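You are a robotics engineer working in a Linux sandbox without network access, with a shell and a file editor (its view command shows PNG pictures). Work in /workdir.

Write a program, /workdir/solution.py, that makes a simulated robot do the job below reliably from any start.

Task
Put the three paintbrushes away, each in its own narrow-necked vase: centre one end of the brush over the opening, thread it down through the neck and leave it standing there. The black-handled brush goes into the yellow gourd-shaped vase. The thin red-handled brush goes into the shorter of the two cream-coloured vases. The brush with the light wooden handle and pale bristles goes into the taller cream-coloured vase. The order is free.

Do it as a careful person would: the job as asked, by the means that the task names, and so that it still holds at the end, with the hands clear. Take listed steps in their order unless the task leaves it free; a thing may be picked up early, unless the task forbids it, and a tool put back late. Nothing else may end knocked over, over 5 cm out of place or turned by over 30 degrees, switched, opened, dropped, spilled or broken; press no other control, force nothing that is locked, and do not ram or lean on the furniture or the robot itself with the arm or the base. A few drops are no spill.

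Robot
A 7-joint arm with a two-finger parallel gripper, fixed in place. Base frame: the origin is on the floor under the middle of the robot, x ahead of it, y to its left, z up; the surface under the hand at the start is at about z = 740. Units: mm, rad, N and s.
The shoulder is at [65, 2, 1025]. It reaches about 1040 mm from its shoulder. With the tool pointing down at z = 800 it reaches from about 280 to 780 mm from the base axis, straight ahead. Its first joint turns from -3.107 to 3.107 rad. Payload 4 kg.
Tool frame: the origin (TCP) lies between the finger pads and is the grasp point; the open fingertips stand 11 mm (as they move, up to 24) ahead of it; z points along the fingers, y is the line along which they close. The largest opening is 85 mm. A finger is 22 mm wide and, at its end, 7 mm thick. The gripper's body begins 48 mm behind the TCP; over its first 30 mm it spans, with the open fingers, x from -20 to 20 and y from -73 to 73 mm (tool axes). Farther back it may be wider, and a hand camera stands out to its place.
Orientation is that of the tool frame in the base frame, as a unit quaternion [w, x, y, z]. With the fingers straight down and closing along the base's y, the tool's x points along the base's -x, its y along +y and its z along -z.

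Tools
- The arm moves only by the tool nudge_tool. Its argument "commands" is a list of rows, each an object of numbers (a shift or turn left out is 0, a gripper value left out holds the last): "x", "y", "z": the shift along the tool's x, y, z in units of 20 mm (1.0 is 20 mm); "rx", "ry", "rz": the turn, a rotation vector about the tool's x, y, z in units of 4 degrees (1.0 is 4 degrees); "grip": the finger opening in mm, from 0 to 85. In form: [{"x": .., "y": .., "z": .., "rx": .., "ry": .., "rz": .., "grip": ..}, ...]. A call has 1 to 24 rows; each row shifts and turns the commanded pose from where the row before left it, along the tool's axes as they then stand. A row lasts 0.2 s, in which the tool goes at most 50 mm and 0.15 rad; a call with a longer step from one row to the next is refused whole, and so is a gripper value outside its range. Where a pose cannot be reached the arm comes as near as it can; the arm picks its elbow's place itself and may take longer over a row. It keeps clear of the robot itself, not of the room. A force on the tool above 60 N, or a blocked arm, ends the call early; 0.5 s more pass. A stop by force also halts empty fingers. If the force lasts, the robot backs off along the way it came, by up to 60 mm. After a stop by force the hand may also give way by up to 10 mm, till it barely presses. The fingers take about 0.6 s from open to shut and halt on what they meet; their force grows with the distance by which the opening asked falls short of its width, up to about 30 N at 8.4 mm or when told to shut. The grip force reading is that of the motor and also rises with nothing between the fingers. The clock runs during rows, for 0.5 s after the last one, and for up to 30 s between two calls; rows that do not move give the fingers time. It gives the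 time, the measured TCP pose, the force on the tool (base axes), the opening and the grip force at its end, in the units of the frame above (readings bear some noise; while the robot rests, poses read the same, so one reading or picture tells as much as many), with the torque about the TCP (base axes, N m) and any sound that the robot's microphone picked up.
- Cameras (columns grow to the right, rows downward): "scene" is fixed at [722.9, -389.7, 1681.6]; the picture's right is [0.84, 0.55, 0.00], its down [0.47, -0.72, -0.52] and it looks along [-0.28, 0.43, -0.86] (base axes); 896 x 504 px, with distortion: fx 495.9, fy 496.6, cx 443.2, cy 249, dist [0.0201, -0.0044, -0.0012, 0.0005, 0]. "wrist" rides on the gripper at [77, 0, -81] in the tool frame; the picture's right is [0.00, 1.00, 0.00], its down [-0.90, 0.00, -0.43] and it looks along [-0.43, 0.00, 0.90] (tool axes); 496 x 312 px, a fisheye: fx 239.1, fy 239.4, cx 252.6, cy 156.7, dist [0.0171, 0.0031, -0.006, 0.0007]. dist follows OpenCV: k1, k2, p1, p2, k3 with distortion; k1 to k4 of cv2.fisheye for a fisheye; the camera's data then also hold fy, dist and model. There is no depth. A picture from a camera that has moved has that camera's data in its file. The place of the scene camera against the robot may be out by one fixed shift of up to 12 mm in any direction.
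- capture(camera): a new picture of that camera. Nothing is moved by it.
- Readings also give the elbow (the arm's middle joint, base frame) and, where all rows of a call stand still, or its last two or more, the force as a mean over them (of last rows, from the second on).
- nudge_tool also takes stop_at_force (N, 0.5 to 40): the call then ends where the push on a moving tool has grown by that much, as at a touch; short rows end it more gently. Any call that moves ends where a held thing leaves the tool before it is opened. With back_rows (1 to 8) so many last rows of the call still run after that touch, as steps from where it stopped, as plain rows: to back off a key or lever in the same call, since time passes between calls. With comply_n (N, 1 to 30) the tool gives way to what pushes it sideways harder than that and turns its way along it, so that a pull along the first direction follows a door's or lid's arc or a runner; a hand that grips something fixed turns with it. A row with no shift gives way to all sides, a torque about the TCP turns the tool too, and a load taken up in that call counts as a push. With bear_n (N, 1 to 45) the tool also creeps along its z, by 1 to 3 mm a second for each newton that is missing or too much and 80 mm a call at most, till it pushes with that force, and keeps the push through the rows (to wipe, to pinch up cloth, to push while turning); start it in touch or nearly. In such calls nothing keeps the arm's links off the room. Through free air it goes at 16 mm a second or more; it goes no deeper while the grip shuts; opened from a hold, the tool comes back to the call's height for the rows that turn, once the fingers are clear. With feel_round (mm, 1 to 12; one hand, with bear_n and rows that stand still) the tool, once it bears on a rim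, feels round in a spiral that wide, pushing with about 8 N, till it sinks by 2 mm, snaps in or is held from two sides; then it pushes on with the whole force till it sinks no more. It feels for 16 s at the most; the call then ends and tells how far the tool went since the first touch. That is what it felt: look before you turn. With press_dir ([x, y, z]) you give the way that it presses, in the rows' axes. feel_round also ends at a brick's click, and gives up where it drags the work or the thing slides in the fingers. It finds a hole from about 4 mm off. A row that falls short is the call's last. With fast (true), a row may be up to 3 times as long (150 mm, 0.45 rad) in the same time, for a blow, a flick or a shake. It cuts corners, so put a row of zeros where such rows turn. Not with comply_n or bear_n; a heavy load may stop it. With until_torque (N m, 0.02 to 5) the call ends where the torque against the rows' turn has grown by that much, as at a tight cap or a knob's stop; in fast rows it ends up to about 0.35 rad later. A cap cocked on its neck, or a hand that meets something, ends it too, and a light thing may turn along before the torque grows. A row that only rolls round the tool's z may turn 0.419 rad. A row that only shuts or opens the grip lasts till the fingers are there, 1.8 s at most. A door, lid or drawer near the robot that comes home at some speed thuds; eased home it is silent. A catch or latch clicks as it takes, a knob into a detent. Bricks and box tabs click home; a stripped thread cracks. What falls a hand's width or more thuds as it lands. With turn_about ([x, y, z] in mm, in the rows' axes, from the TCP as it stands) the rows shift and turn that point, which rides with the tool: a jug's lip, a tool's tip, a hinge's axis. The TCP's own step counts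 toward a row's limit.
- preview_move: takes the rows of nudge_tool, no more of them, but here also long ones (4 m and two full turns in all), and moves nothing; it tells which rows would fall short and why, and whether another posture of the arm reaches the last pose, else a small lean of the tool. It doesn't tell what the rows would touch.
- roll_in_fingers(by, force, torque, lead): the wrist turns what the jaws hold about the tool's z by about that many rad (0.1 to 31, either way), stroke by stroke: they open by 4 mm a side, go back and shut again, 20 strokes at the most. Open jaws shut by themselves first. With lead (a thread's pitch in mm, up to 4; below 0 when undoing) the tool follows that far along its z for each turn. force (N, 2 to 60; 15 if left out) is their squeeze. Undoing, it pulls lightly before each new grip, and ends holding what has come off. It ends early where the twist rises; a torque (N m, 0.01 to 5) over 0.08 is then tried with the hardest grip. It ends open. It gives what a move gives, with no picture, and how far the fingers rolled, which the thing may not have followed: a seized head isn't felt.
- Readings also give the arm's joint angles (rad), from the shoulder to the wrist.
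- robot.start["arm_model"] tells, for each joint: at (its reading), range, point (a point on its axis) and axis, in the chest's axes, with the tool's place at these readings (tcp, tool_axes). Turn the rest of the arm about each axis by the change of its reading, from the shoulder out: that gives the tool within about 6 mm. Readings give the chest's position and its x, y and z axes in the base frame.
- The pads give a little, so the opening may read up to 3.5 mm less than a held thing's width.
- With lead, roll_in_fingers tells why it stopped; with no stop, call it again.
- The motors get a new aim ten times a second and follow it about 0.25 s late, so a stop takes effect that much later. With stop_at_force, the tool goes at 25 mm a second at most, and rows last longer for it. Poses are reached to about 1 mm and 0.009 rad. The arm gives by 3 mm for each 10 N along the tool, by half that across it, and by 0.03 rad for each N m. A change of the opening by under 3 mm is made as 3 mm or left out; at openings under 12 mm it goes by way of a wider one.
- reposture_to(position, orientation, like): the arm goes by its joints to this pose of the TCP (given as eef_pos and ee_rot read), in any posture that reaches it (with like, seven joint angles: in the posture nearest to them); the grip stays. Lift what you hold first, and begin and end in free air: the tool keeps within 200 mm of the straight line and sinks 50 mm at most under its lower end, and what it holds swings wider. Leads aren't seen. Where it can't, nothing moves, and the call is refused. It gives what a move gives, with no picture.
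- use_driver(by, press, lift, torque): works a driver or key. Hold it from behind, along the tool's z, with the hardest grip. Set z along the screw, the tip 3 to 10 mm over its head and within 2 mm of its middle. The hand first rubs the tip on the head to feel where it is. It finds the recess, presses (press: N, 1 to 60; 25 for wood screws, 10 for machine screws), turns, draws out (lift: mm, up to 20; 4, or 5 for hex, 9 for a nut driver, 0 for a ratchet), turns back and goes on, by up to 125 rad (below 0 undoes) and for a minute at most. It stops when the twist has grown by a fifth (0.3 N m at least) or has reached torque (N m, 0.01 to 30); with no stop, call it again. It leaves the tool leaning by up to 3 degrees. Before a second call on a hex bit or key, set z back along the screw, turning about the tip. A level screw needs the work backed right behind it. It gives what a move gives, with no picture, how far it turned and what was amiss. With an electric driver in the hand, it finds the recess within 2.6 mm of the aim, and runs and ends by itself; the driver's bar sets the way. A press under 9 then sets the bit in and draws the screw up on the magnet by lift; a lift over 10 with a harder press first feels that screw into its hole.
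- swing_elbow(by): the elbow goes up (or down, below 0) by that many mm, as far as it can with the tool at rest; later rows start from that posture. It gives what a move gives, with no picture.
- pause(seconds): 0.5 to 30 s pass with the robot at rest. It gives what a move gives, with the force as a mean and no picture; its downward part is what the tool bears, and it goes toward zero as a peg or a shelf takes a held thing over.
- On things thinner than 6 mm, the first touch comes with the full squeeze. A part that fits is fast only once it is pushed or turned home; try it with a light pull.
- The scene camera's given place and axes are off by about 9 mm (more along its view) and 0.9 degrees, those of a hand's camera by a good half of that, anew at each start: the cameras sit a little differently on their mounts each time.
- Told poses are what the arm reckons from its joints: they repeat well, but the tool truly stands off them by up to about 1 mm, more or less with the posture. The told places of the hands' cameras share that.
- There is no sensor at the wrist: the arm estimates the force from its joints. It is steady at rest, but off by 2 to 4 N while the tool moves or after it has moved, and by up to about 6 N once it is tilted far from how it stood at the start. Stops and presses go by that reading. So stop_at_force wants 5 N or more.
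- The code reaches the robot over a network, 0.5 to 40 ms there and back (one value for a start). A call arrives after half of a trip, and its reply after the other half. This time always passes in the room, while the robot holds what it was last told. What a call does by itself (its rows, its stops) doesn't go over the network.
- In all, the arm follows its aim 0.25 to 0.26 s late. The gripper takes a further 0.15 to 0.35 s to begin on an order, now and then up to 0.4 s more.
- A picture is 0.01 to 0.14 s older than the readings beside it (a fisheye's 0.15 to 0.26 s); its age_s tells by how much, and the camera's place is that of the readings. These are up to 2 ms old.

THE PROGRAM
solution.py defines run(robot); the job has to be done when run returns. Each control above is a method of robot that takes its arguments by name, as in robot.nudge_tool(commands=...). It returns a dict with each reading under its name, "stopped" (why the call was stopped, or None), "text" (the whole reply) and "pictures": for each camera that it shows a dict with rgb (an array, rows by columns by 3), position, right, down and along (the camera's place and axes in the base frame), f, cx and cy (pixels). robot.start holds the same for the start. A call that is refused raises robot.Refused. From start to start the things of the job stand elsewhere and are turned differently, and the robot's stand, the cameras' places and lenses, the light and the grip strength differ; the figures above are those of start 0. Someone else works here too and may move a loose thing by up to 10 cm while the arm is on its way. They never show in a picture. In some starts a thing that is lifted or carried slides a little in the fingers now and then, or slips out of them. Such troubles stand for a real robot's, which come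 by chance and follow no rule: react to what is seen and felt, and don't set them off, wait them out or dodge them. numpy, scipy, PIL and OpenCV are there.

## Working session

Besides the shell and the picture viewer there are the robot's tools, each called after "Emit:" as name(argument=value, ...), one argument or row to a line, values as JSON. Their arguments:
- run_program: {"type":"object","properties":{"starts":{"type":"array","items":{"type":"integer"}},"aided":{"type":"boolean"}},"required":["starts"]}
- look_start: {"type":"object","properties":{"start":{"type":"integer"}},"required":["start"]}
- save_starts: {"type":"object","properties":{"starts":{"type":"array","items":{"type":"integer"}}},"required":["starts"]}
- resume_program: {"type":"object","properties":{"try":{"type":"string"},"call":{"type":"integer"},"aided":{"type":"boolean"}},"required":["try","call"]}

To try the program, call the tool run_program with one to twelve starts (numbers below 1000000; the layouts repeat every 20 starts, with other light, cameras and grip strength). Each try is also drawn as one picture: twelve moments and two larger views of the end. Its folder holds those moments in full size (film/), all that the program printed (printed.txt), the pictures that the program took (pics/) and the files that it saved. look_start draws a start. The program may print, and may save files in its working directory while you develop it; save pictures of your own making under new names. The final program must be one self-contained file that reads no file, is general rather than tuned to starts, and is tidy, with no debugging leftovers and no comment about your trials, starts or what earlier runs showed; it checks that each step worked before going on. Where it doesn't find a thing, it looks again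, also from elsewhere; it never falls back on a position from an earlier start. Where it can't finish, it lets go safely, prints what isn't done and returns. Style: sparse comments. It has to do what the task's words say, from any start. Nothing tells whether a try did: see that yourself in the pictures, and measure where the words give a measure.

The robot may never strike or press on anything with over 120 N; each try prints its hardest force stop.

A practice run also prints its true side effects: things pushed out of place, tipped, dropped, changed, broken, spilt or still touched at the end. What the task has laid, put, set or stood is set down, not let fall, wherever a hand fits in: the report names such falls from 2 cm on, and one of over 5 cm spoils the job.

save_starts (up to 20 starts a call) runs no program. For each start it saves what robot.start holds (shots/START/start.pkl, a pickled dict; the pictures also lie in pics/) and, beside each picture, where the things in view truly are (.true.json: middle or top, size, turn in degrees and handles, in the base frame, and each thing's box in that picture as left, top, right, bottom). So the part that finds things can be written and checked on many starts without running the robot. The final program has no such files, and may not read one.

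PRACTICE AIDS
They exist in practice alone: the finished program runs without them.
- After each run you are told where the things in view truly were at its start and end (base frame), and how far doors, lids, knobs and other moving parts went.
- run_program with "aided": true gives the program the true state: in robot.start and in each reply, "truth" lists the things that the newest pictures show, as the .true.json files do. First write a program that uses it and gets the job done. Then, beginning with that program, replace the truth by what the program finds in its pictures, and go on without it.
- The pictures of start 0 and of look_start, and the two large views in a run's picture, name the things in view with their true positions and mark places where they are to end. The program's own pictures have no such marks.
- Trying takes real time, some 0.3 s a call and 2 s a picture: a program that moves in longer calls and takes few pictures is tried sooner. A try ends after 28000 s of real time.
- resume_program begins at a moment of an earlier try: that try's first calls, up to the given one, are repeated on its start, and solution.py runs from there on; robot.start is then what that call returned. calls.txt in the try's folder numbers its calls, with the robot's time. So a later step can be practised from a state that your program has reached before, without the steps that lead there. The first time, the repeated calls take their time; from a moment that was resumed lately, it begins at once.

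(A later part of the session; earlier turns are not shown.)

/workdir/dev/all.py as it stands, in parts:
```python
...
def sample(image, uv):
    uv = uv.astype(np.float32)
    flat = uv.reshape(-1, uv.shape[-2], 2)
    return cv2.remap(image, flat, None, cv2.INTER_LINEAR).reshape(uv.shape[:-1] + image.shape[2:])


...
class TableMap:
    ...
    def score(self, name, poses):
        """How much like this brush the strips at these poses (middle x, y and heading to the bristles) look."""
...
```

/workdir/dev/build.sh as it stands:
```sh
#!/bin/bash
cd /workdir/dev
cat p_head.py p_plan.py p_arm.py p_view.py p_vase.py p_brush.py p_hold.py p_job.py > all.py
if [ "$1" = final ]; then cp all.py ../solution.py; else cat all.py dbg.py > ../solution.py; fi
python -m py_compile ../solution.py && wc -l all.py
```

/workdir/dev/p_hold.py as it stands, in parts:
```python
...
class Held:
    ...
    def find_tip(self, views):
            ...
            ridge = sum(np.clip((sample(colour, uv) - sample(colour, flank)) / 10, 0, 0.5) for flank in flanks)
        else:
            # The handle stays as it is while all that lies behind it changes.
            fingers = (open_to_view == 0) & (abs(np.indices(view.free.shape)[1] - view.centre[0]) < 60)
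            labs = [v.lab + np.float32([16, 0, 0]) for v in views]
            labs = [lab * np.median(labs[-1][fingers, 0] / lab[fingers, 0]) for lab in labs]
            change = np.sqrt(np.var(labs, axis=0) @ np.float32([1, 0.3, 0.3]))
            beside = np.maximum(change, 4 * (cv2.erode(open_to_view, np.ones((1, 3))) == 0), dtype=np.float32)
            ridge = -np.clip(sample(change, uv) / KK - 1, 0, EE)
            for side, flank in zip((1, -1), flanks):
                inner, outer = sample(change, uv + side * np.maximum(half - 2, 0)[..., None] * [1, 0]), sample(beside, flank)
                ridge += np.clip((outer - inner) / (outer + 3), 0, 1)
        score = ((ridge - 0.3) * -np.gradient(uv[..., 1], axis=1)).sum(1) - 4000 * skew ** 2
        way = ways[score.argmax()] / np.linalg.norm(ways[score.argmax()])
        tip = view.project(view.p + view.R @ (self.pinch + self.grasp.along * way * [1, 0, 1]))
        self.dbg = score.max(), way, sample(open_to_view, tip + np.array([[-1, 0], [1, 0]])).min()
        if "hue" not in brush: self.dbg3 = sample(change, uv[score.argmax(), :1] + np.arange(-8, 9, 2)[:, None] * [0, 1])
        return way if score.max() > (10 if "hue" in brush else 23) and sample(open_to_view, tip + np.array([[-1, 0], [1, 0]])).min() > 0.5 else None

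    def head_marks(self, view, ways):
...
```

```bash
cd /workdir/dev && cat p_head.py p_plan.py p_arm.py
```

```text
"""Put three paintbrushes, handle first, into their vases."""
from collections import Counter, namedtuple

import cv2
import numpy as np
from scipy.interpolate import PchipInterpolator
from scipy.optimize import least_squares
from scipy.spatial.transform import Rotation as Rot

TABLE = 739.0
UP = np.array([0.0, 0.0, 1.0])
CORNER, SIZE = np.array([200.0, -360.0]), np.array([640.0, 1080.0])

# Vase outlines as (height, radius) pairs.
VASES = {
    "gourd vase": dict(yellow=True, lip=15.5, throat=(136, 11.2), outline=[
        (0, 21.5), (15, 34.3), (35, 37.7), (55, 32.6), (68, 27.8), (82, 34.6), (98, 35.6), (118, 26), (135, 16.3), (152, 17.4)]),
    "short cream vase": dict(yellow=False, lip=16, throat=(93, 10.6), outline=[
        (0, 24), (20, 32), (38, 37.5), (60, 31), (80, 20), (98, 16.8), (117, 19.6)]),
    "tall cream vase": dict(yellow=False, lip=21.7, throat=(130, 17), outline=[
        (0, 28), (25, 35.6), (50, 43), (80, 39.7), (110, 26.6), (130, 23), (152, 25)]),
}
CAMERA = np.array([77.0, 0.0, -81.0])
# Places to look from, as (x, y, yaw of the hand).
STATIONS = [(470, -90, 1.6), (470, 180, 1.6), (470, 450, 1.6), (560, 420, 0), (560, 170, 0), (560, -80, 0),
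            (600, -140, -1.4), (580, 160, -1.2)]
OTHER_STATIONS = [(660, -180, -0.8), (660, 60, -0.6), (660, 300, -0.4), (520, 560, 0.8), (380, 330, 0.8),
                  (380, 60, 0.4), (380, -180, 0)]
YAWS = np.arange(8) * np.pi / 4
TRIES = 3
SWEEP = (70, 40, 10, -20)
MOUNT_SPREAD = np.array([4, 4, 5, 0.008, 0.008, 0.008])
# Brush parts from the handle's tip on, as (end, half width, hues against the table's, their spread).
# The mark is the most telling part, and least the lowest score that counts as found.
BRUSHES = {
    "red brush": dict(vase="short cream vase", grip=132, width=9.2, taper=(1.3, 4.5), mark=1, least=0.27, hue=(0, 1, -0.5), parts=[
        (50, 2.5, (0.34, 0.08), (0.1, 0.05)), (165, 4.2, (0.43, 0.1), (0.09, 0.06)),
        (196, 3, (-0.065, -0.07), (0.055, 0.1)), (225, 2.5, (0.01, 0.08), (0.08, 0.12))]),
    "wooden brush": dict(vase="tall cream vase", grip=158, width=18, taper=(2.3, 6), mark=2, least=0.45, parts=[
        (70, 3.7, (0.02, 0.13), (0.04, 0.045)), (143, 5.5, (0.01, 0.16), (0.055, 0.06)),
        (172, 8.5, (-0.117, -0.125), (0.03, 0.07)), (200, 9, (-0.123, -0.01), (0.06, 0.08))]),
    "black brush": dict(vase="gourd vase", grip=152, width=12, taper=(2, 5.3), mark=3, least=0.29, parts=[
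        (60, 3, (-0.01, -0.02), (0.022, 0.04)), (100, 4.5, (0.01, 0.03), (0.028, 0.055)),
        (134, 5, (0.035, 0.08), (0.035, 0.07)), (163, 5, (-0.105, -0.13), (0.025, 0.05)),
        (190, 5, (0, -0.044), (0.023, 0.028))]),
}

# Distance from the handle's tip, camera toward the bristles (1) or the tip (-1), and the tool's lean.
Grasp = namedtuple("Grasp", "along side lean")


class Setback(Exception):
    """A step did not work out."""


def heading(angle):
    return np.array([np.cos(angle), np.sin(angle), 0.0])


def tool_axes(yaw, lean):
    """Fingers down, camera side toward yaw; a positive lean lowers the camera side."""
    x = heading(yaw) * np.cos(lean) - UP * np.sin(lean)
    z = -UP * np.cos(lean) - heading(yaw) * np.sin(lean)
    return np.column_stack([x, np.cross(z, x), z])


def turn_between(a, b):
    return Rot.from_matrix(a.T @ b).as_rotvec()


def hand_spheres():
    paired = [(6, 23, 15, 9), (-6, 23, 15, 9), (0, 25, 2, 14), (0, 33, -22, 20), (0, 41, -45, 22),
              (0, 49, -70, 22), (0, 20, -80, 30), (62, 24, -160, 27), (-38, 8, -109, 24)]
    single = [(85, 0, -107, 22), (60, 0, -122, 12)] + [(0, 0, z, 41) for z in range(-125, -260, -30)]
    return np.array(paired + [(x, -y, z, r) for x, y, z, r in paired] + single, float)


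class Planner:
    """Kinematics, and clearance of the arm from what stands on the table."""

    def __init__(self, start):
        model = start["arm_model"]
        chest, axes = np.array(start["chest position"]), np.array(start["chest axes"])
        self.home, self.limits = np.array(model["at"]), np.array(model["range"])
        self.points = np.array(model["point"]) @ axes + chest
        self.axes = np.array(model["axis"]) @ axes
        self.axes /= np.linalg.norm(self.axes, axis=1, keepdims=True)
        self.tcp = np.array(model["tcp"]) @ axes + chest
        self.tool = Rot.from_matrix((np.array(model["tool_axes"]) @ axes).T).as_matrix()
        self.cross = np.array([np.cross(np.eye(3), a) for a in self.axes])
        self.hand = hand_spheres()
        self.load = np.zeros((0, 4))
        self.obstacles, self.far_side = {}, 765.0
        self.rng = np.random.default_rng(0)

    def forward(self, q):
        q = np.atleast_2d(q) - self.home
        R, t = np.tile(np.eye(3), (len(q), 1, 1)), np.zeros((len(q), 3))
        points, axes = np.empty((2, len(q), 7, 3))
        for j, K in enumerate(self.cross):
            points[:, j], axes[:, j] = R @ self.points[j] + t, R @ self.axes[j]
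            a = q[:, j, None, None]
            R = R @ (np.eye(3) + np.sin(a) * K + (1 - np.cos(a)) * (K @ K))
            t = points[:, j] - R @ self.points[j]
        return R @ self.tcp + t, R @ self.tool, points, axes

    def inverse(self, p, R, q, steps=30, margin=0.1):
        q = np.array(np.atleast_2d(q), float)
        for _ in range(steps):
            at, axes_at, points, axes = self.forward(q)
            D = R @ axes_at.transpose(0, 2, 1)
            error = np.hstack([(p - at) / 400, Rot.from_matrix(D).as_rotvec()])
            J = np.concatenate([np.cross(axes, at[:, None] - points) / 400, axes], 2)
            dq = (J @ np.linalg.solve(J.transpose(0, 2, 1) @ J + 1e-3 * np.eye(6), error[..., None]))[..., 0]
            dq /= np.maximum(1, 2 * np.abs(dq).max(1, keepdims=True))
            q = np.clip(q + dq, self.limits[:, 0] + margin, self.limits[:, 1] - margin)
        return q, np.linalg.norm(error, axis=1) < 2e-3

    def gap(self, centres, radii, ignore=None):
        """Least distance of sets of spheres from the vases and from the clutter at the far side."""
        height = centres[..., 2] - TABLE
        far = np.stack([self.far_side - centres[..., 0], height - 150])
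        gap = np.where(far.max(0) > 0, np.linalg.norm(np.maximum(far, 0), axis=0), far.max(0))
        for name, (xy, outline) in self.obstacles.items():
            if name != ignore:
                out = np.linalg.norm(centres[..., :2] - xy, axis=-1)[..., None] - outline[:, 1]
                gap = np.minimum(gap, np.hypot(np.maximum(out, 0), height[..., None] - outline[:, 0]).min(-1))
        return (gap - radii).min(-1)

    def hand_gap(self, p, R, ignore=None):
        spheres = np.vstack([self.hand, self.load])
        return self.gap(p[..., None, :] + spheres[:, :3] @ np.swapaxes(R, -1, -2), spheres[:, 3], ignore)

    def arm_gap(self, q):
        points = self.forward(q)[2]
        t = np.linspace(0, 1, 7)[:, None]
        centres = np.concatenate([points[:, a, None] * (1 - t) + points[:, b, None] * t for a, b in ((1, 3), (3, 5))], 1)
        return np.minimum(self.gap(centres, 55), centres[..., 2].min(1) - TABLE - 90)

    def postures(self, paths, now):
        """Postures that carry the tool along whole paths of poses: (cost, path index, first posture)."""
        seeds = []
        for path in paths:
            p = path[0][0]
            turn = np.arctan2(p[1], p[0] - self.points[0, 0])
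            seeds.append(now)
            for swing, roll, bend in np.ndindex(3, 3, 2):
                seeds.append([turn + 0.4 * (swing - 1), 0.6, 0.7 * (swing - 1), 1.5, 2.0 * (roll - 1), 2 * bend - 1, 0])
        q = np.array(seeds, float)
        index = np.repeat(np.arange(len(paths)), len(q) // len(paths))
        first, cost = None, np.zeros(len(q))
        for k in range(len(paths[0])):
            p = np.array([path[k][0] for path in paths])[index]
            R = np.array([path[k][1] for path in paths])[index]
            if k == 0:
                q = self.inverse(p, R, q, 12, -10)[0]
                q = (q + np.pi) % (2 * np.pi) - np.pi
            before = q
            q, ok = self.inverse(p, R, q, 12, 0.15 if k == 0 else 0.0)
            slack = np.minimum(q - self.limits[:, 0], self.limits[:, 1] - q).min(1)
            ok &= (slack > 0.1) & (q[:, 3] > 0.3)
            if k == 0:
                first = q
            else:
                ok &= np.abs(q - before).max(1) < 0.7
                cost += np.abs(q - before).max(1)
            ok[ok] = self.arm_gap(q[ok]) > 15 if ok.any() else []
            weak = 4 * np.maximum(0.4 - slack, 0) + 2 * np.maximum(0.6 - q[:, 3], 0) + 2 * np.maximum(0.4 - np.abs(q[:, 5]), 0)
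            cost += (weak + 0.5 * np.abs(q[:, 2]) + 0.5 * np.maximum(np.abs(q[:, 0]) - 1.5, 0)) * 3 / len(paths[0])
            q, first, cost, index = q[ok], first[ok], cost[ok], index[ok]
            if not len(q):
                return []
        travel = np.abs(first - now)
        cost += 0.5 * travel.max(1) + 0.1 * travel.sum(1)
        return [(cost[i], index[i], first[i]) for i in np.argsort(cost)]

    def route(self, start, goal):
        """Joint-space waypoints that keep the hand and its load clear, or None."""
        ends = self.forward([start, goal])
        need = min(20, self.hand_gap(ends[0], ends[1]).min() - 2)
        floor = min(TABLE + 170, self.lowest(ends[0], ends[1]).min() - 10)

        def clear(a, b):
            q = np.linspace(a, b, int(np.abs(b - a).max() / 0.04) + 2)
            p, R = self.forward(q)[:2]
            return (self.lowest(p, R).min() > floor and np.hypot(*(p[:, :2] - self.points[0, :2]).T).min() > 130
                    and self.hand_gap(p, R).min() > need and self.arm_gap(q).min() > 5)

        if clear(start, goal):
            return [goal]
        for spread in (0.2, 0.4, 0.8):
            share = self.rng.uniform(0.2, 0.8, (80, 1))
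            vias = start + share * (goal - start) + self.rng.normal(0, spread, (80, 7))
            vias = np.clip(vias, self.limits[:, 0] + 0.15, self.limits[:, 1] - 0.15)
            for via in sorted(vias, key=lambda v: np.linalg.norm(v - start) + np.linalg.norm(goal - v)):
                if clear(start, via) and clear(via, goal):
                    return [via, goal]
        return None

    def lowest(self, p, R):
        spheres = np.vstack([self.hand, self.load])
        return p[..., 2] + (R[..., 2, :] @ spheres[:, :3].T - spheres[:, 3]).min(-1)

    def legs(self, a, b):
        """Cut a joint move into pieces in which the tool goes nearly straight."""
        p = self.forward(np.linspace(a, b, 15))[0]
        bow = np.linalg.norm(p - np.linspace(p[0], p[-1], 15), axis=1).max()
        if bow < 130 and p[:, 2].min() > min(p[0, 2], p[-1, 2]) - 30:
            return [b]
        return self.legs(a, (a + b) / 2) + self.legs((a + b) / 2, b)


class Arm:
    """Moves of the real arm, each checked against the readings."""

    def __init__(self, robot):
        self.robot = robot
        self.plan = Planner(robot.start)
        self.holding = False
        self.note(robot.start)

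    def note(self, reply):
        w, x, y, z = reply["ee_rot"]
        self.p, self.R = np.array(reply["eef_pos"], float), Rot.from_quat([x, y, z, w]).as_matrix()
        self.q, self.width = np.array(reply["joint angles"], float), reply["gripper_width"]
        if self.holding and self.width < 3:
            self.holding = False
            raise Setback("it slipped out of the fingers")
        return not reply["stopped"]

    def rest(self, seconds=0.5):
        self.note(self.robot.pause(seconds=seconds))

    def grip(self, width):
        self.note(self.robot.nudge_tool(commands=[dict(grip=float(width))]))

    def line(self, p, R=None, step=25.0, **options):
        """Go straight to a pose, by at most step mm a row."""
        turn = np.zeros(3) if R is None else turn_between(self.R, R)
        count = int(max(np.linalg.norm(p - self.p) / step, np.linalg.norm(turn) / 0.1)) + 1
        rows = []
        for i in range(count):
            shift = (p - self.p) @ self.R @ Rot.from_rotvec(turn * i / count).as_matrix() / count / 20
            rows.append(dict(zip(("x", "y", "z", "rx", "ry", "rz"), map(float, [*shift, *np.degrees(turn) / count / 4]))))
        for i in range(0, count, 24):
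            if not self.note(self.robot.nudge_tool(commands=rows[i:i + 24], **options)):
                return False
        return np.linalg.norm(p - self.p) < 6

    def lower(self, p, step, force):
        """Go down to p or till the tool meets something twice at one height; true if it got there."""
        met = None
        for _ in range(4):
            if self.line(p, step=step, stop_at_force=force):
                return True
            if met is not None and met - self.p[2] < 2:
                break
            met = self.p[2]
            self.line(self.p + 3 * UP)
        return False

    def swing(self, q, splits=3):
        """Go by the joints to a posture, in halves if the whole move is refused."""
        p, R = self.plan.forward(q)[:2]
        x, y, z, w = Rot.from_matrix(R[0]).as_quat().tolist()
        try:
            return self.note(self.robot.reposture_to(position=p[0].tolist(), orientation=[w, x, y, z], like=q.tolist()))
        except self.robot.Refused:
            return splits > 0 and self.swing((self.q + q) / 2, splits - 1) and self.swing(q, splits - 1)

    def travel(self, q):
        route = self.plan.route(self.q, q)
        return route is not None and all(self.swing(leg) for waypoint in route for leg in self.plan.legs(self.q, waypoint))

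    def enter(self, paths):
        """Travel to the start of the handiest of these paths; gives its index, or None."""
        if paths:
            for _, index, q in self.plan.postures(paths, self.q)[:8]:
                if self.travel(q):
                    return index
        return None
```

```bash
cd /workdir/dev && cat p_view.py p_vase.py
```

```text
def sample(image, uv):
    uv = uv.astype(np.float32)
    flat = uv.reshape(-1, uv.shape[-2], 2)
    return cv2.remap(image, flat, None, cv2.INTER_LINEAR).reshape(uv.shape[:-1] + image.shape[2:])


class View:
    """One picture of the wrist camera; mount corrects the camera's given place (mm) and axes (rad)."""

    def __init__(self, picture, p, R, width, mount, held=()):
        self.p, self.R, self.width, self.mount = p, R, width, mount
        self.given = np.array(picture["position"], float)
        self.given_axes = Rot.from_matrix(np.column_stack([picture[k] for k in ("right", "down", "along")])).as_matrix()
        self.focal, self.centre = np.array([picture["f"], picture["fy"]]), np.array([picture["cx"], picture["cy"]])
        self.lens = np.array(picture["dist"])
        self.lab = cv2.cvtColor(picture["rgb"].astype(np.float32) / 255, cv2.COLOR_RGB2Lab)
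        self.lab[..., 1:] = cv2.GaussianBlur(self.lab[..., 1:], (0, 0), 0.8)
        self.free = self.unhidden(picture["rgb"].shape[:2], held)

    @property
    def eye(self):
        return self.given + self.given_axes @ self.mount[:3]

    def project(self, points):
        X = (points - self.eye) @ (self.given_axes @ Rot.from_rotvec(self.mount[3:]).as_matrix())
        radius = np.hypot(X[..., 0], X[..., 1]) + 1e-9
        angle = np.minimum(np.arctan2(radius, X[..., 2]), 1.4)
        bent = angle * np.polyval([*self.lens[3::-1], 1], angle ** 2)
        return X[..., :2] * (bent / radius)[..., None] * self.focal + self.centre

    def unhidden(self, shape, held):
        """Mask of the pixels that the fingers, what they hold and the lens hood leave free."""
        free = np.zeros(shape, np.uint8)
        cv2.circle(free, tuple(int(c) for c in self.centre), int(1.08 * self.focal[0]), 1, -1)
        free[:2], free[-2:], free[:, :2], free[:, -2:] = 0, 0, 0, 0
        half, back = self.width / 2, 13 * (self.width / 85) ** 2.5
        pad = [(x, half + y, z - back) for x in (-12, 12) for y, z in ((0, 25), (9, 25), (16, 12), (0, -16), (16, -16))]
        links = [(x, y, z) for x in (-20, 20) for y, z in ((half + 2, -14 - back), (half + 30, -14 - back), (76, -60), (12, -60))]
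        for side in (1, -1):
            for corners in (pad, links):
                uv = self.project(self.p + (np.array(corners) * [1, side, 1]) @ self.R.T)
                cv2.fillConvexPoly(free, cv2.convexHull(np.round(uv).astype(np.int32)), 0)
        for *centre, radius in held:
            centre = self.p + self.R @ centre
            size = self.focal[0] * (radius + 1) / np.linalg.norm(centre - self.eye)
            cv2.circle(free, tuple(int(round(c)) for c in self.project(centre)), int(size + 1), 0, -1)
        return free.astype(np.float32)

    def plan_view(self, corner, size, height, cell):
        """The picture laid out on a level plane (rows along x), and where that is valid."""
        x, y = np.meshgrid(*(corner[i] + cell * np.arange(int(size[i] / cell) + 1) for i in (0, 1)), indexing="ij")
        uv = self.project(np.stack([x, y, np.full_like(x, TABLE + height, float)], -1))
        return sample(self.lab, uv), sample(self.free, uv) > 0.99


def ring(count):
    angle = np.arange(count) * 2 * np.pi / count
    return np.column_stack([np.cos(angle), np.sin(angle), np.zeros(count)])


def outline_of(name, step=3.0):
    knots = np.array(VASES[name]["outline"], float)
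    height = np.linspace(0, knots[-1, 0], int(knots[-1, 0] / step) + 1)
    return np.column_stack([height, PchipInterpolator(*knots.T)(height)])


OUTLINES = {name: outline_of(name) for name in VASES}


def vase_contour(view, name, xy):
    """Edges of a vase as this view sees them: offsets from its foot, normals, and 1 where dark lies inside."""
    vase, outline = VASES[name], OUTLINES[name]
    top, eye = outline[-1, 0], view.eye - [*xy, TABLE]
    circle = ring(48)

    def shadow(points):
        return eye[:2] + (points[..., :2] - eye[:2]) * eye[2] / (eye[2] - points[..., 2:])

    points = outline[:, 1, None, None] * circle + outline[:, 0, None, None] * UP
    centres, radii = shadow(outline[:, :1] * UP), outline[:, 1] * eye[2] / (eye[2] - outline[:, 0])
    outer = (np.linalg.norm(shadow(points)[:, :, None] - centres, axis=-1) > radii - 0.02).all(-1)
    outer[:2] = False
    normals = np.broadcast_to(circle, points.shape)[outer]
    lip = circle * vase["lip"] + top * UP
    throat = circle * vase["throat"][1] + vase["throat"][0] * UP
    open_to_view = np.linalg.norm(shadow(throat) - centres[-1], axis=1) < radii[-1] - 6
    offsets = np.vstack([points[outer], lip, throat[open_to_view]])
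    return offsets, np.vstack([normals, circle, circle[open_to_view]]), np.arange(len(offsets)) >= outer.sum()


def find_edges(view, points, normals, rising, reach):
    """Nearest strong edge across each point: its pixel, the direction across it, its shift and its strength."""
    uv = view.project(points)
    along = view.project(points + np.cross(UP, normals)) - uv
    across = along[:, ::-1] * [1, -1] / np.linalg.norm(along, axis=1, keepdims=True)
    across *= np.sign(((view.project(points + normals) - uv) * across).sum(1))[:, None]
    t = np.arange(-reach - 1.5, reach + 1.6, 0.5)
    track = uv[:, None] + t[:, None] * across[:, None]
    lab = sample(view.lab, track)
    change = lab[:, 4:] - lab[:, :-4]
    strength = np.where(rising[:, None], np.maximum(change[..., 0], 0), np.linalg.norm(change, axis=2))
    peak = (strength[:, 1:-1] >= strength[:, :-2]) & (strength[:, 1:-1] > strength[:, 2:])
    t, rows = t[3:-3], np.arange(len(uv))
    i = (peak * strength[:, 1:-1] * np.exp(-(t / reach) ** 2)).argmax(1)
    a, b, c = (strength[rows, i + k] for k in range(3))
    shift = t[i] + 0.25 * (a - c) / np.minimum(a - 2 * b + c, -1e-6) * peak[rows, i]
    strength = np.where(sample(view.free, track).min(1) > 0.99, b * peak[rows, i], np.nan)
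    return uv + shift[:, None] * across, across, shift, strength


def fit_vases(sightings, places, reaches, mount=None):
    """Move the vases, and the camera's mount if given, until their contours lie on the pictures' edges."""
    names = list(places)
    x = np.concatenate([[*places[n], 0, 0] for n in names] + ([] if mount is None else [mount]))
    for reach in reaches:
        matches = []
        for view, name in sightings:
            k = 4 * names.index(name)
            offsets, normals, rising = vase_contour(view, name, x[k:k + 2])
            depth = 1 - offsets[:, 2:] / VASES[name]["outline"][-1][0]
            points = offsets + [*x[k:k + 2], TABLE] + depth * [*x[k + 2:k + 4], 0]
            uv, across, _, strength = find_edges(view, points, normals, rising, reach)
            ok = strength > 2
            matches.append((view, k, offsets[ok], depth[ok], uv[ok], across[ok], strength[ok] / (strength[ok] + 8)))

        def errors(x):
            out = [np.array([x[k + 2:k + 4] for k in range(0, 4 * len(names), 4)]).ravel() * 0.5]
            if mount is not None:
                mount[:] = x[-6:]
                out.append(mount / MOUNT_SPREAD)
            for view, k, offsets, depth, uv, across, weight in matches:
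                points = offsets + [*x[k:k + 2], TABLE] + depth * [*x[k + 2:k + 4], 0]
                out.append(weight * ((view.project(points) - uv) * across).sum(1))
            return np.concatenate(out)

        x = least_squares(errors, x, loss="cauchy", f_scale=0.15 * reach + 0.2, x_scale="jac", max_nfev=8).x
        errors(x)
    return {n: x[4 * i:4 * i + 2] for i, n in enumerate(names)}


def vase_match(view, name, xy):
    """How well a vase at this place explains the picture, from 0 to 1; None if too little of it is in view."""
    offsets, normals, rising = vase_contour(view, name, xy)
    _, _, shift, strength = find_edges(view, offsets + [*xy, TABLE], normals, rising, 2.5)
    seen = ~np.isnan(strength)
    if min(seen[rising].mean(), seen[~rising].mean()) < 0.35:
        return None
    support = np.nan_to_num(strength / (strength + 4)) * np.exp(-(shift / 1.5) ** 2)
    return np.sqrt(support[seen & rising].mean() * support[seen & ~rising].mean())


def colour_fits(view, name, xy):
    offsets, _, rising = vase_contour(view, name, xy)
    belly = view.project(offsets[~rising] * [0.75, 0.75, 1] + [*xy, TABLE])
    hues = tones(sample(view.lab, belly))[sample(view.free, belly) > 0.99, 2]
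    return len(hues) > 0 and (np.median(hues) > 0.45) == VASES[name]["yellow"]


def rim_peaks(view, name, corner, size, count=5):
    """Places where a thin bright ring of the rim's size surrounds something darker."""
    vase, cell = VASES[name], 1.5
    top, radius = vase["outline"][-1]
    lab, ok = view.plan_view(corner - 30, size + 60, top, cell)
    grad = np.array(np.gradient(cv2.GaussianBlur(np.log(lab[..., 0] + 10), (0, 0), 0.8)))
    grad *= ok / (np.hypot(*grad) + 0.03)
    offset = np.mgrid[-20:21, -20:21] * cell
    r = np.hypot(*offset) + 1e-6
    inner, outer = (np.exp(-(r - at) ** 2 / 2) for at in (vase["lip"], radius + 0.5))
    kernel = (inner / inner.sum() - 0.7 * outer / outer.sum()) * offset / r
    response = sum(cv2.filter2D(g.astype(np.float32), -1, k) for g, k in zip(grad, kernel))[20:-20, 20:-20]
    peaks = np.argwhere((response == cv2.dilate(response, np.ones((15, 15)))) & (response > 0.25))
    return [corner + cell * p for p in sorted(peaks, key=lambda p: -response[tuple(p)])[:count]]


def spot_vase(views, name, corner, size):
    """The sightings (view, place) of a vase that agree best with each other."""
    spots = [(vase_match(view, name, xy) or 0, view, xy) for view in views for xy in rim_peaks(view, name, corner, size)]
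    spots = sorted((spot for spot in spots if spot[0] > 0.25 and colour_fits(spot[1], name, spot[2])), key=lambda spot: spot[0])
    groups = [{view: (match, xy) for match, view, xy in spots if np.linalg.norm(xy - spot[2]) < 22} for spot in spots]
    best = max(groups, key=lambda group: sum(match ** 3 for match, _ in group.values()), default={})
    return [(view, xy) for view, (_, xy) in best.items()]


def calibrate(spots, mount):
    """Find the camera's true mount from the vases' rims as seen from several sides; gives the vases' places."""
    names = list(spots)
    rims = [(view, i, view.project(np.array([*xy, TABLE + OUTLINES[n][-1, 0]])))
            for i, n in enumerate(names) for view, xy in spots[n]]

    def errors(x):
        mount[:] = x[:6]
        places = [np.array([*x[6 + 2 * i:8 + 2 * i], TABLE + OUTLINES[n][-1, 0]]) for i, n in enumerate(names)]
        return np.concatenate([mount / MOUNT_SPREAD] + [view.project(places[i]) - uv for view, i, uv in rims])

    guess = np.concatenate([mount] + [np.median([xy for _, xy in spots[n]], 0) for n in names])
    x = least_squares(errors, guess, loss="soft_l1", x_scale="jac").x
    errors(x)
    places = {n: x[6 + 2 * i:8 + 2 * i] for i, n in enumerate(names)}
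    return fit_vases([(view, n) for n in names for view, _ in spots[n]], places, (4, 3, 2), mount)


def mouth_shows(view, name, xy):
    """Whether a bright rim round a dark throat shows between the fingers, where the vase should be."""
    height, radius = VASES[name]["throat"]
    top, rim = VASES[name]["outline"][-1]
    centres = np.array([(*(xy + np.array(shift) - 4), TABLE) for shift in np.ndindex(9, 9)])[:, None]
    means = []
    for points in (np.vstack([ring(16) * radius * share for share in (0.4, 0.75)]) + height * UP, ring(32) * (rim - 1) + top * UP):
        uv = view.project(centres + points)
        free = sample(view.free, uv) > 0.99
        means.append((tones(sample(view.lab, uv))[..., 0] * free).sum(1) / np.where(free.sum(1) > 2, free.sum(1), np.nan))
    contrast = np.nan_to_num(means[1] - means[0])
    mouth_shows.dbg = contrast.max()
    return contrast.max() > 0.3


def mouth_change(name, before, after, xy):
    """The share of a vase's mouth that looks different in a later picture from the same place."""
    top, rim = VASES[name]["outline"][-1]
    points = np.vstack([ring(40) * radius for radius in np.arange(4, rim + 1, 2)]) + (TABLE + top) * UP
    now = fit_vases([(after, name)], {name: xy}, (8, 4, 2))[name]
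    mouth_change.dbg = now - xy, vase_match(after, name, now)
    if (vase_match(after, name, now) or 0) < 0.3:
        return 0.0
    old, new = (tones(sample(view.lab, view.project(points + [*place, 0]))) for view, place in ((before, xy), (after, now)))
    return np.mean(unlike(new - old - np.median(new - old, 0), np.array([0.15, 0.05, 0.06])) > 0.5)
```

```bash
cd /workdir/dev && cat p_brush.py dbg.py t1.py; ls /workdir /workdir/*
```

```text
def tones(lab):
    """Log brightness and two hues that do not depend on the strength of the light."""
    light = lab[..., :1] + 16
    return np.concatenate([np.log(light), lab[..., 1:] / light], -1)


def table_tone(views):
    plans = [view.plan_view(np.array([380, -150]), (250, 650), 0, 5) for view in views]
    return np.median(np.concatenate([tones(lab[ok]) for lab, ok in plans]), 0)


def length_of(name):
    return BRUSHES[name]["parts"][-1][0]


def unlike(difference, spread):
    square = ((difference / spread) ** 2).sum(-1)
    return square / (square + 3)


class TableMap:
    """The table from above at 1 mm a cell, merged from views, without what the vases hide."""

    def __init__(self, views, corner, size, tone, obstacles):
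        self.corner, total, weights = corner, 0, 1e-9
        for view in views:
            lab, ok = view.plan_view(corner, size, 6, 1)
            eye, ok = view.eye - [*corner, TABLE + 6], ok.astype(np.uint8)
            for xy, outline in obstacles.values():
                for height, radius in outline[outline[:, 0] < eye[2] - 10]:
                    scale = eye[2] / (eye[2] + 6 - height)
                    centre = eye[:2] + (xy - corner - eye[:2]) * scale
                    cv2.circle(ok, (int(centre[1]), int(centre[0])), int((radius + 3) * scale), 0, -1)
            x, y = np.ogrid[:ok.shape[0], :ok.shape[1]]
            weight = ok * (300 * eye[2] / ((x - eye[0]) ** 2 + (y - eye[1]) ** 2 + eye[2] ** 2)) ** 4
            total, weights = total + weight[..., None] * (tones(lab) - tone), weights + weight
        self.tones = cv2.blur((total / weights[..., None]).astype(np.float32), (2, 2), anchor=(0, 0))
        self.seen = (weights > 1e-4).astype(np.float32)

    def strips(self, name, poses):
        """Tones across the brush every 4 mm along it (outer two beside it), whether seen, and each one's part."""
        parts, length = BRUSHES[name]["parts"], length_of(name)
        along = np.arange(2, length, 4.0)
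        index = np.searchsorted([part[0] for part in parts], along)
        half = np.array([part[1] for part in parts])[index]
        across = np.column_stack([-half - 3.5, -0.5 * half, 0 * half, 0.5 * half, half + 3.5])
        cos, sin = np.cos(poses[:, 2, None, None]), np.sin(poses[:, 2, None, None])
        along = (along - length / 2)[:, None]
        x = poses[:, 0, None, None] - self.corner[0] + along * cos - across * sin
        y = poses[:, 1, None, None] - self.corner[1] + along * sin + across * cos
        uv = np.stack([y, x], -1).reshape(len(poses), -1, 2)
        return sample(self.tones, uv).reshape(x.shape + (3,)), sample(self.seen, uv).reshape(x.shape).min(2) > 0.99, index

    def score(self, name, poses):
        """How much like this brush the strips at these poses (middle x, y and heading to the bristles) look."""
        parts = BRUSHES[name]["parts"]
        tone, seen, index = self.strips(name, poses)
        inside = tone[:, :, 1:4].mean(2)
        hues, spread = (np.float32([part[k] for part in parts])[index] for k in (2, 3))
        fit = (1 + (((inside[..., 1:] - hues) / spread) ** 2).sum(2) / 9) ** -3
        # A mere edge has the inside somewhere between its two flanks; a brush stands out from both.
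        left, right = ((tone[:, :, k] - inside) / np.float32([0.18, 0.015, 0.03]) for k in (0, 4))
        share = np.clip((left * (left - right)).sum(2) / (((left - right) ** 2).sum(2) + 1e-6), 0, 1)
        ridge = unlike(left + share[..., None] * (right - left), 1)
        weight = np.where(index == BRUSHES[name]["mark"], 2.3, 1) / np.bincount(index)[index]
        return np.exp(np.log(np.where(seen, fit * (0.1 + 0.9 * ridge) + 0.05, 0.08)) @ weight / weight.sum())

    def refine(self, name, pose):
        steps = np.array(list(np.ndindex(3, 3, 3)), float) - 1
        for size in (3, 3, 3, 3, 2, 2, 1, 1, 1, 0.5, 0.5):
            cos, sin = np.cos(pose[2]), np.sin(pose[2])
            poses = pose + size * steps @ [[2 * cos, 2 * sin, 0], [-0.7 * sin, 0.7 * cos, 0], [0, 0, 0.01]]
            scores = self.score(name, poses)
            pose = poses[scores.argmax()]
        return scores.max(), pose

    def find(self, name, lying):
        """The best (score, pose) for this brush, away from the others that are known to lie about."""
        parts, mark = BRUSHES[name]["parts"], BRUSHES[name]["mark"]
        alike = self.seen * (1 - unlike(self.tones[..., 1:] - parts[mark][2], np.array(parts[mark][3])))
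        blob = cv2.GaussianBlur(alike, (0, 0), 4) - cv2.GaussianBlur(alike, (0, 0), 14)
        peaks = np.argwhere((blob == cv2.dilate(blob, np.ones((9, 9)))) & (blob > 0.03) & (self.distance(name, lying) > 12))
        offset = (parts[mark - 1][0] + parts[mark][0] - length_of(name)) / 2
        angle, reach = (a.ravel() for a in np.meshgrid(np.radians(np.arange(0, 360, 3)), offset + np.array([-8, 0, 8])))
        guesses = []
        for peak in sorted(peaks, key=lambda peak: -blob[tuple(peak)])[:30]:
            x, y = self.corner + peak
            poses = np.column_stack([x - reach * np.cos(angle), y - reach * np.sin(angle), angle])
            scores = self.score(name, poses)
            guesses.append((scores.max(), poses[scores.argmax()]))
        guesses = sorted(guesses, key=lambda guess: -guess[0])[:8]
        self.dbg = [self.refine(name, pose) for _, pose in guesses]
        return max(self.dbg, key=lambda guess: guess[0], default=(-1, None))

    def room(self):
        """Distance from the nearest thing or edge, within the stretch of table in front of the robot."""
        fine = cv2.GaussianBlur(self.tones, (0, 0), 2)
        bare = (unlike(fine - cv2.GaussianBlur(self.tones, (0, 0), 8), np.array([0.08, 0.02, 0.03])) < 0.35) & (self.seen > 0)
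        x, y = self.cells()
        bare &= (x > 375) & (x < 720) & (y > -190) & (y < 520)
        return cv2.distanceTransform(bare.astype(np.uint8), cv2.DIST_L2, 5)

    def cells(self):
        return np.indices(self.seen.shape) + self.corner[:, None, None]

    def distance(self, name, lying):
        """Distance of each cell from the brushes other than this one."""
        least = np.full(self.seen.shape, np.inf, np.float32)
        for other, pose in lying.items():
            if other != name:
                offset, half = np.moveaxis(self.cells(), 0, -1) - pose[:2], heading(pose[2])[:2] * length_of(other) / 2
                offset -= np.clip(offset @ half / (half @ half), -1, 1)[..., None] * half
                least = np.minimum(least, np.linalg.norm(offset, axis=-1), dtype=np.float32)
        return least


import pickle, sys, traceback
NAMES={"black engobe brush":"black brush","slip brush":"wooden brush","art brush":"red brush","gourd vase":"gourd vase","bone-dry bud vase":"short cream vase","oatmeal glazed vase":"tall cream vase"}
np.set_printoptions(precision=1,suppress=True,linewidth=200)
_f=open("notes.txt","w"); _print=print; G=dict(t=0,T={},log=[],job=None)
def note(*a): _f.write("%6.1f "%G['t']+" ".join(map(str,a))+"\n"); _f.flush()
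def print(*a): note("PRINT",*a); _print("%.0f"%G['t'],*a)
def _err(n,p):
    t=G['T'].get(n)
    if t is None or p is None: return p
    if n in VASES: return p-t['centre'][:2]
    a=np.radians(t['yaw']); d=p[:2]-t['centre'][:2]; return np.array([d@heading(a)[:2],d@heading(a+np.pi/2)[:2],(np.degrees(p[2]-a)+180)%360-180])
class Spy:
    def __init__(s,r): s.r=r; s.start=r.start; s.Refused=r.Refused; s.see(r.start)
    def see(s,o):
        G['t']=o.get('time_s',G['t']); j=G['job']
        for t in o.get('truth',[]):
            n=NAMES.get(t['name'])
            if n:
                if n in G['T'] and np.abs(np.array(t['centre'])-G['T'][n]['centre']).max()>2.5 and not(j and j.held and j.held.name==n): note("moved",n,G['T'][n]['centre'],t['centre'],t['yaw'],t['tilt'])
                G['T'][n]=t
        if o.get('stopped'): note("stop",o['stopped'][:110],o.get('eef_pos'),o.get('contact_force'))
        G['last']=o
        return o
    def __getattr__(s,k):
        def f(**kw):
            try: return s.see(getattr(s.r,k)(**kw))
            except s.Refused as e: note("refused",k,str(e)[:150]); raise
        return f
def wrap(owner,name,after):
    f=owner[name] if isinstance(owner,dict) else getattr(owner,name)
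    def g(*a,**k):
        r=f(*a,**k); after(r,*a,**k); return r
    if isinstance(owner,dict): owner[name]=g
    else: setattr(owner,name,g)
def _pic(v,j):
    st=[f.name for f in traceback.extract_stack() if f.name in vars(Job)]
    pic=dict(G['last']['pictures']['wrist']); pic['rgb']=cv2.imencode('.png',pic['rgb'])[1]
    h=j.held
    G['log'].append(dict(tag='/'.join(st),pic=pic,p=v.p,R=v.R,width=v.width,truth=dict(G['T']),time=G['t'],mount=j.mount.copy(),tone=j.tone,vases=dict(j.vases),filled=set(j.filled),lying=dict(j.lying),name=G.get('name'),held=h and dict(name=h.name,grasp=tuple(h.grasp),pinch=h.pinch,way=h.way)))
wrap(Job,'picture',_pic)
wrap(Job,'note_vase',lambda r,j,n,xy:note("vase",n,xy,_err(n,xy)))
wrap(Job,'get_bearings',lambda r,j:note("mount",j.mount*[1,1,1,57,57,57]))
wrap(TableMap,'find',lambda r,m,n,l:note("find",n,m.seen.shape,"%.2f"%r[0],_err(n,r[1]),"next %.2f"%max([s for s,p in m.dbg if np.linalg.norm(p[:2]-r[1][:2])>40],default=0)))
_find=TableMap.find
def _cheat(m,n,l):
    s,p=_find(m,n,l); t=G['T'].get(n)
    if t and 735<t['centre'][2]<760:
        c=np.array([*t['centre'][:2],np.radians(t['yaw'])]); inside=np.all(c[:2]>m.corner) and np.all(c[:2]<m.corner+m.seen.shape)
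        if inside and (s<BRUSHES[n]['least'] or np.abs(_err(n,p)).max()>10): note("MISFOUND",n)
    return s,p
TableMap.find=_cheat
wrap(Job,'hover',lambda r,j,n:note("hover",n,r and (r.along,r.side,round(np.degrees(r.lean))),j.arm.q))
wrap(Arm,'grip',lambda r,a,w:w==0 and note('shut',a.width))
wrap(Job,'pick',lambda r,j,n,g:note("picked",n,j.arm.width))
wrap(Job,'lay_down',lambda r,j:note("laid",j.lying))
def _tip(r,h,views):
    t=G['T'].get(h.name); s,w,clear=h.dbg; ang=lambda w:np.degrees(np.arcsin(w[2]))
    note("tip %.1f clear %.1f"%(s,clear),"angle %.1f was %.1f skew %.3f"%(ang(w),ang(h.way),w[1]),"true %.1f"%(ang(h.way)+t['tilt']-90) if t else '','HIDDEN' if r is None else '')
    h.follow(h.first_way,h.first_view,views[-1])
wrap(Held,'find_tip',_tip)
wrap(Held,'follow',lambda r,h,w,a,b:note("follow %.2f %.2f %.1f"%h.dbg2))
wrap(globals(),'mouth_shows',lambda r,v,n,xy:note("mouth",n,"%.2f"%mouth_shows.dbg))
wrap(globals(),'mouth_change',lambda r,n,a,b,xy:note("change",n,"%.2f"%r,mouth_change.dbg))
wrap(Job,'seek_vase',lambda r,j,n:note("sought",n))
wrap(Arm,'lower',lambda r,a,p,s,f:note("lower",r,a.p-p))
_pa=Job.put_away
def _put(j,n):
    G['name']=n; note("=====",n); _pa(j,n); t=G['T']
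    if n in t: note("end",n,np.array(t[n]['centre'])-t[BRUSHES[n]['vase']]['centre'],t[n]['tilt'])
Job.put_away=_put
wrap(Job,'__init__',lambda r,j,robot:G.update(job=j))
_run=run
def run(robot):
    try: _run(Spy(robot))
    except Exception: note(traceback.format_exc()); raise
    finally: pickle.dump(G['log'],open('log2.pkl','wb'))
exec(open('all.py').read()); exec(open('data2.py').read())
import sys
if not os.path.exists('sweeps2.pkl') or len(sys.argv)>1:
    S=[]
    for run in runs('007*')+runs('008*')+runs('01*'):
        L=[l for l in pickle.load(open(f'/workdir/runs/{run}/log2.pkl','rb')) if l['tag'].endswith('line_up')]
        for i in range(0,len(L)-3,4):
            if L[i+3]['time']-L[i]['time']<12: S.append((run,L[i:i+4]))
    pickle.dump(S,open('sweeps2.pkl','wb'))
S=pickle.load(open('sweeps2.pkl','rb'))
def mkv(l):
    pic=dict(l['pic']); pic['rgb']=cv2.imdecode(pic['rgb'],1)
    h=Held.__new__(Held); h.__dict__.update(l['held']); h.grasp=Grasp(*h.grasp)
    v=View(pic,l['p'],l['R'],l['width'],l['mount'],h.spheres()); v.rgb=pic['rgb']; v.held=h; v.l=l; return v
ang=lambda w:np.degrees(np.arcsin(w[2]))
R={}; KK=float(os.environ['KK']); EE=int(os.environ['EE'])
for run,L in S:
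    V=[mkv(l) for l in L]; h=V[-1].held; t=L[-1]['truth'].get(h.name)
    if not t: continue
    r=h.find_tip(V); true=ang(h.way)+t['tilt']-90; odd=abs(V[-1].width-BRUSHES[h.name]['width'])>.5
    if not odd: R.setdefault(h.name,[]).append((ang(h.dbg[1])-true,h.dbg[0],h.dbg[2],r is None))
    if odd or r is None or abs(ang(r)-true)>2.2: print(run,h.name,'t%.0f w%.1f'%(L[-1]['time'],V[-1].width),'found %.1f true %.1f was %.1f'%(ang(h.dbg[1]),true,ang(h.way)),'score %.1f clear %.2f'%(h.dbg[0],h.dbg[2]),r is None and 'NONE' or '',getattr(h,'dbg3',np.zeros(0)).round(0))
for n,r in R.items():
    r=np.array(r); ok=r[:,3]==0; print(n,len(r),ok.sum(),'err',r[ok,0].mean().round(2),r[ok,0].std().round(2),'scores',np.sort(r[:,1])[:5],'clear',np.sort(r[:,2])[:6])
/workdir/m0.png
/workdir/m1.png
/workdir/m2.png
/workdir/m3.png
/workdir/m4.png
/workdir/solution.py

/workdir:
__pycache__
dev
m0.png
m1.png
m2.png
m3.png
m4.png
pics
runs
shots
solution.py
start0

/workdir/__pycache__:
solution.cpython-313.pyc

/workdir/dev:
all.py
base.py
build.sh
cam.py
data.py
data2.py
dbg.py
e1.py
e2.py
e3.py
e4.py
kin.py
lib0.py
maps.pkl
mapsB.pkl
mined.pkl
mined0.pkl
mounts.pkl
o0.txt
o1.txt
old7
old8
p_arm.py
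p_brush.py
p_head.py
p_hold.py
p_job.py
p_plan.py
p_vase.py
p_view.py
parts.pkl
show.py
sol_008.py
strips.pkl
sw.py
sweeps2.pkl
t1.py
t10.py
t11.py
t12.py
t13.py
t14.py
t2.py
t3.py
t4.py
t5.py
t6.py
t7.py
t8.py
t9.py
t_feas.py
truthlib.py
u1.py
u2.py
u3.py
v1.py
v2.py
v3.py
v4.py
v5.py
v6.py
v7.py
v8.py
w1.py
w2.py
w3.py
w4.py
w5.py
w6.py
w7.py
w8.py
w9.py
x.png
x1.py
x2.py

/workdir/pics:

/workdir/runs:
002_start0
003_start18
004_start2
005_start0
005_start1
005_start10
005_start11
005_start12
005_start3
005_start4
005_start5
005_start6
005_start7
005_start8
005_start9
006_start0
006_start1
006_start2
006_start3
007_start20
007_start21
007_start22
007_start23
007_start24
007_start25
007_start26
007_start27
007_start28
007_start29
008_start30
008_start31
008_start32
008_start33
008_start34
008_start35
008_start36
008_start37
008_start38
008_start39
009_start31
010_start40
010_start41
010_start42
010_start43
010_start44
010_start45
010_start46
010_start47
010_start48
010_start49
010_start50
010_start51
011_start50

/workdir/shots:
0
1
10
11
12
13
14
15
16
17
18
19
2
3
4
5
6
7
8
9

/workdir/start0:
pics
```

```bash
cd /workdir/dev && python - <<'E'
s=open('p_hold.py').read()
s=s.replace("ridge = -np.clip(sample(change, uv) / KK - 1, 0, EE)","ridge = -np.clip(sample(change, uv) / 6 - 1, 0, 1)")
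s=s.replace("""        if "hue" not in brush: self.dbg3 = sample(change, uv[score.argmax(), :1] + np.arange(-8, 9, 2)[:, None] * [0, 1])
""","")
s=s.replace("""        return way if score.max() > (10 if "hue" in brush else 23) and sample(open_to_view, tip + np.array([[-1, 0], [1, 0]])).min() > 0.5 else None
""","""        shows = sample(open_to_view, tip + np.array([[-1, 0], [1, 0]])).min() > 0.5
        return way if shows and score.max() > (10 if "hue" in brush else 15) else None
""")
open('p_hold.py','w').write(s)
s=open('t1.py').read()
s=s.replace("; KK=float(os.environ['KK']); EE=int(os.environ['EE'])","")
open('t1.py','w').write(s)
E
./build.sh && python t1.py
```

```text
1079 all.py
007_start21 black brush t70 w11.9 found 19.2 true 20.0 was 22.0 score 44.4 clear 0.00 NONE []
007_start21 red brush t126 w9.2 found 23.2 true 21.8 was 21.8 score 18.1 clear 0.00 NONE []
007_start21 red brush t135 w9.2 found 20.4 true 21.4 was 16.4 score 15.2 clear 0.00 NONE []
007_start21 wooden brush t219 w18.1 found 18.4 true 21.1 was 22.1 score 47.3 clear 1.00  []
007_start28 red brush t204 w8.7 found 24.0 true 21.8 was 26.8 score 27.2 clear 1.00  []
008_start31 red brush t272 w9.2 found 30.0 true 22.8 was 21.8 score 17.5 clear 0.00 NONE []
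008_start33 black brush t291 w10.8 found 25.4 true 17.9 was 16.9 score 41.7 clear 1.00  []
008_start33 black brush t304 w10.8 found 25.4 true 17.4 was 25.4 score 41.6 clear 1.00  []
008_start35 wooden brush t454 w18.0 found 23.2 true 21.0 was 22.0 score 57.5 clear 1.00  []
008_start36 black brush t76 w10.8 found 27.8 true 18.1 was 17.1 score 34.9 clear 1.00  []
008_start36 black brush t86 w10.8 found 27.8 true 18.4 was 27.4 score 31.3 clear 1.00  []
008_start36 red brush t883 w9.1 found 32.8 true 29.0 was 22.0 score 18.0 clear 0.78  []
008_start36 red brush t895 w9.1 found 34.8 true 28.8 was 32.8 score 17.6 clear 0.00 NONE []
008_start36 red brush t904 w8.7 found 33.2 true 29.2 was 24.2 score 17.7 clear 0.72  []
008_start36 red brush t914 w8.7 found 35.2 true 29.2 was 33.2 score 17.2 clear 0.00 NONE []
008_start36 red brush t930 w8.7 found 32.8 true 29.0 was 22.0 score 17.6 clear 0.00 NONE []
011_start50 black brush t421 w7.6 found 29.6 true 22.0 was 22.0 score 22.0 clear 1.00  []
011_start50 black brush t517 w7.6 found 21.6 true 22.2 was 22.2 score 33.3 clear 1.00  []
011_start50 black brush t613 w7.6 found 20.8 true 21.9 was 21.9 score 34.1 clear 1.00  []
red brush 53 47 err 0.76 0.91 scores [15.25 17.24 17.55 17.55 17.64] clear [0. 0. 0. 0. 0. 0.]
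wooden brush 36 36 err -0.33 0.74 scores [32.85 37.56 44.7  44.74 44.78] clear [1. 1. 1. 1. 1. 1.]
black brush 35 34 err -0.31 0.46 scores [42.33 42.52 42.84 43.34 44.38] clear [0. 1. 1. 1. 1. 1.]
```

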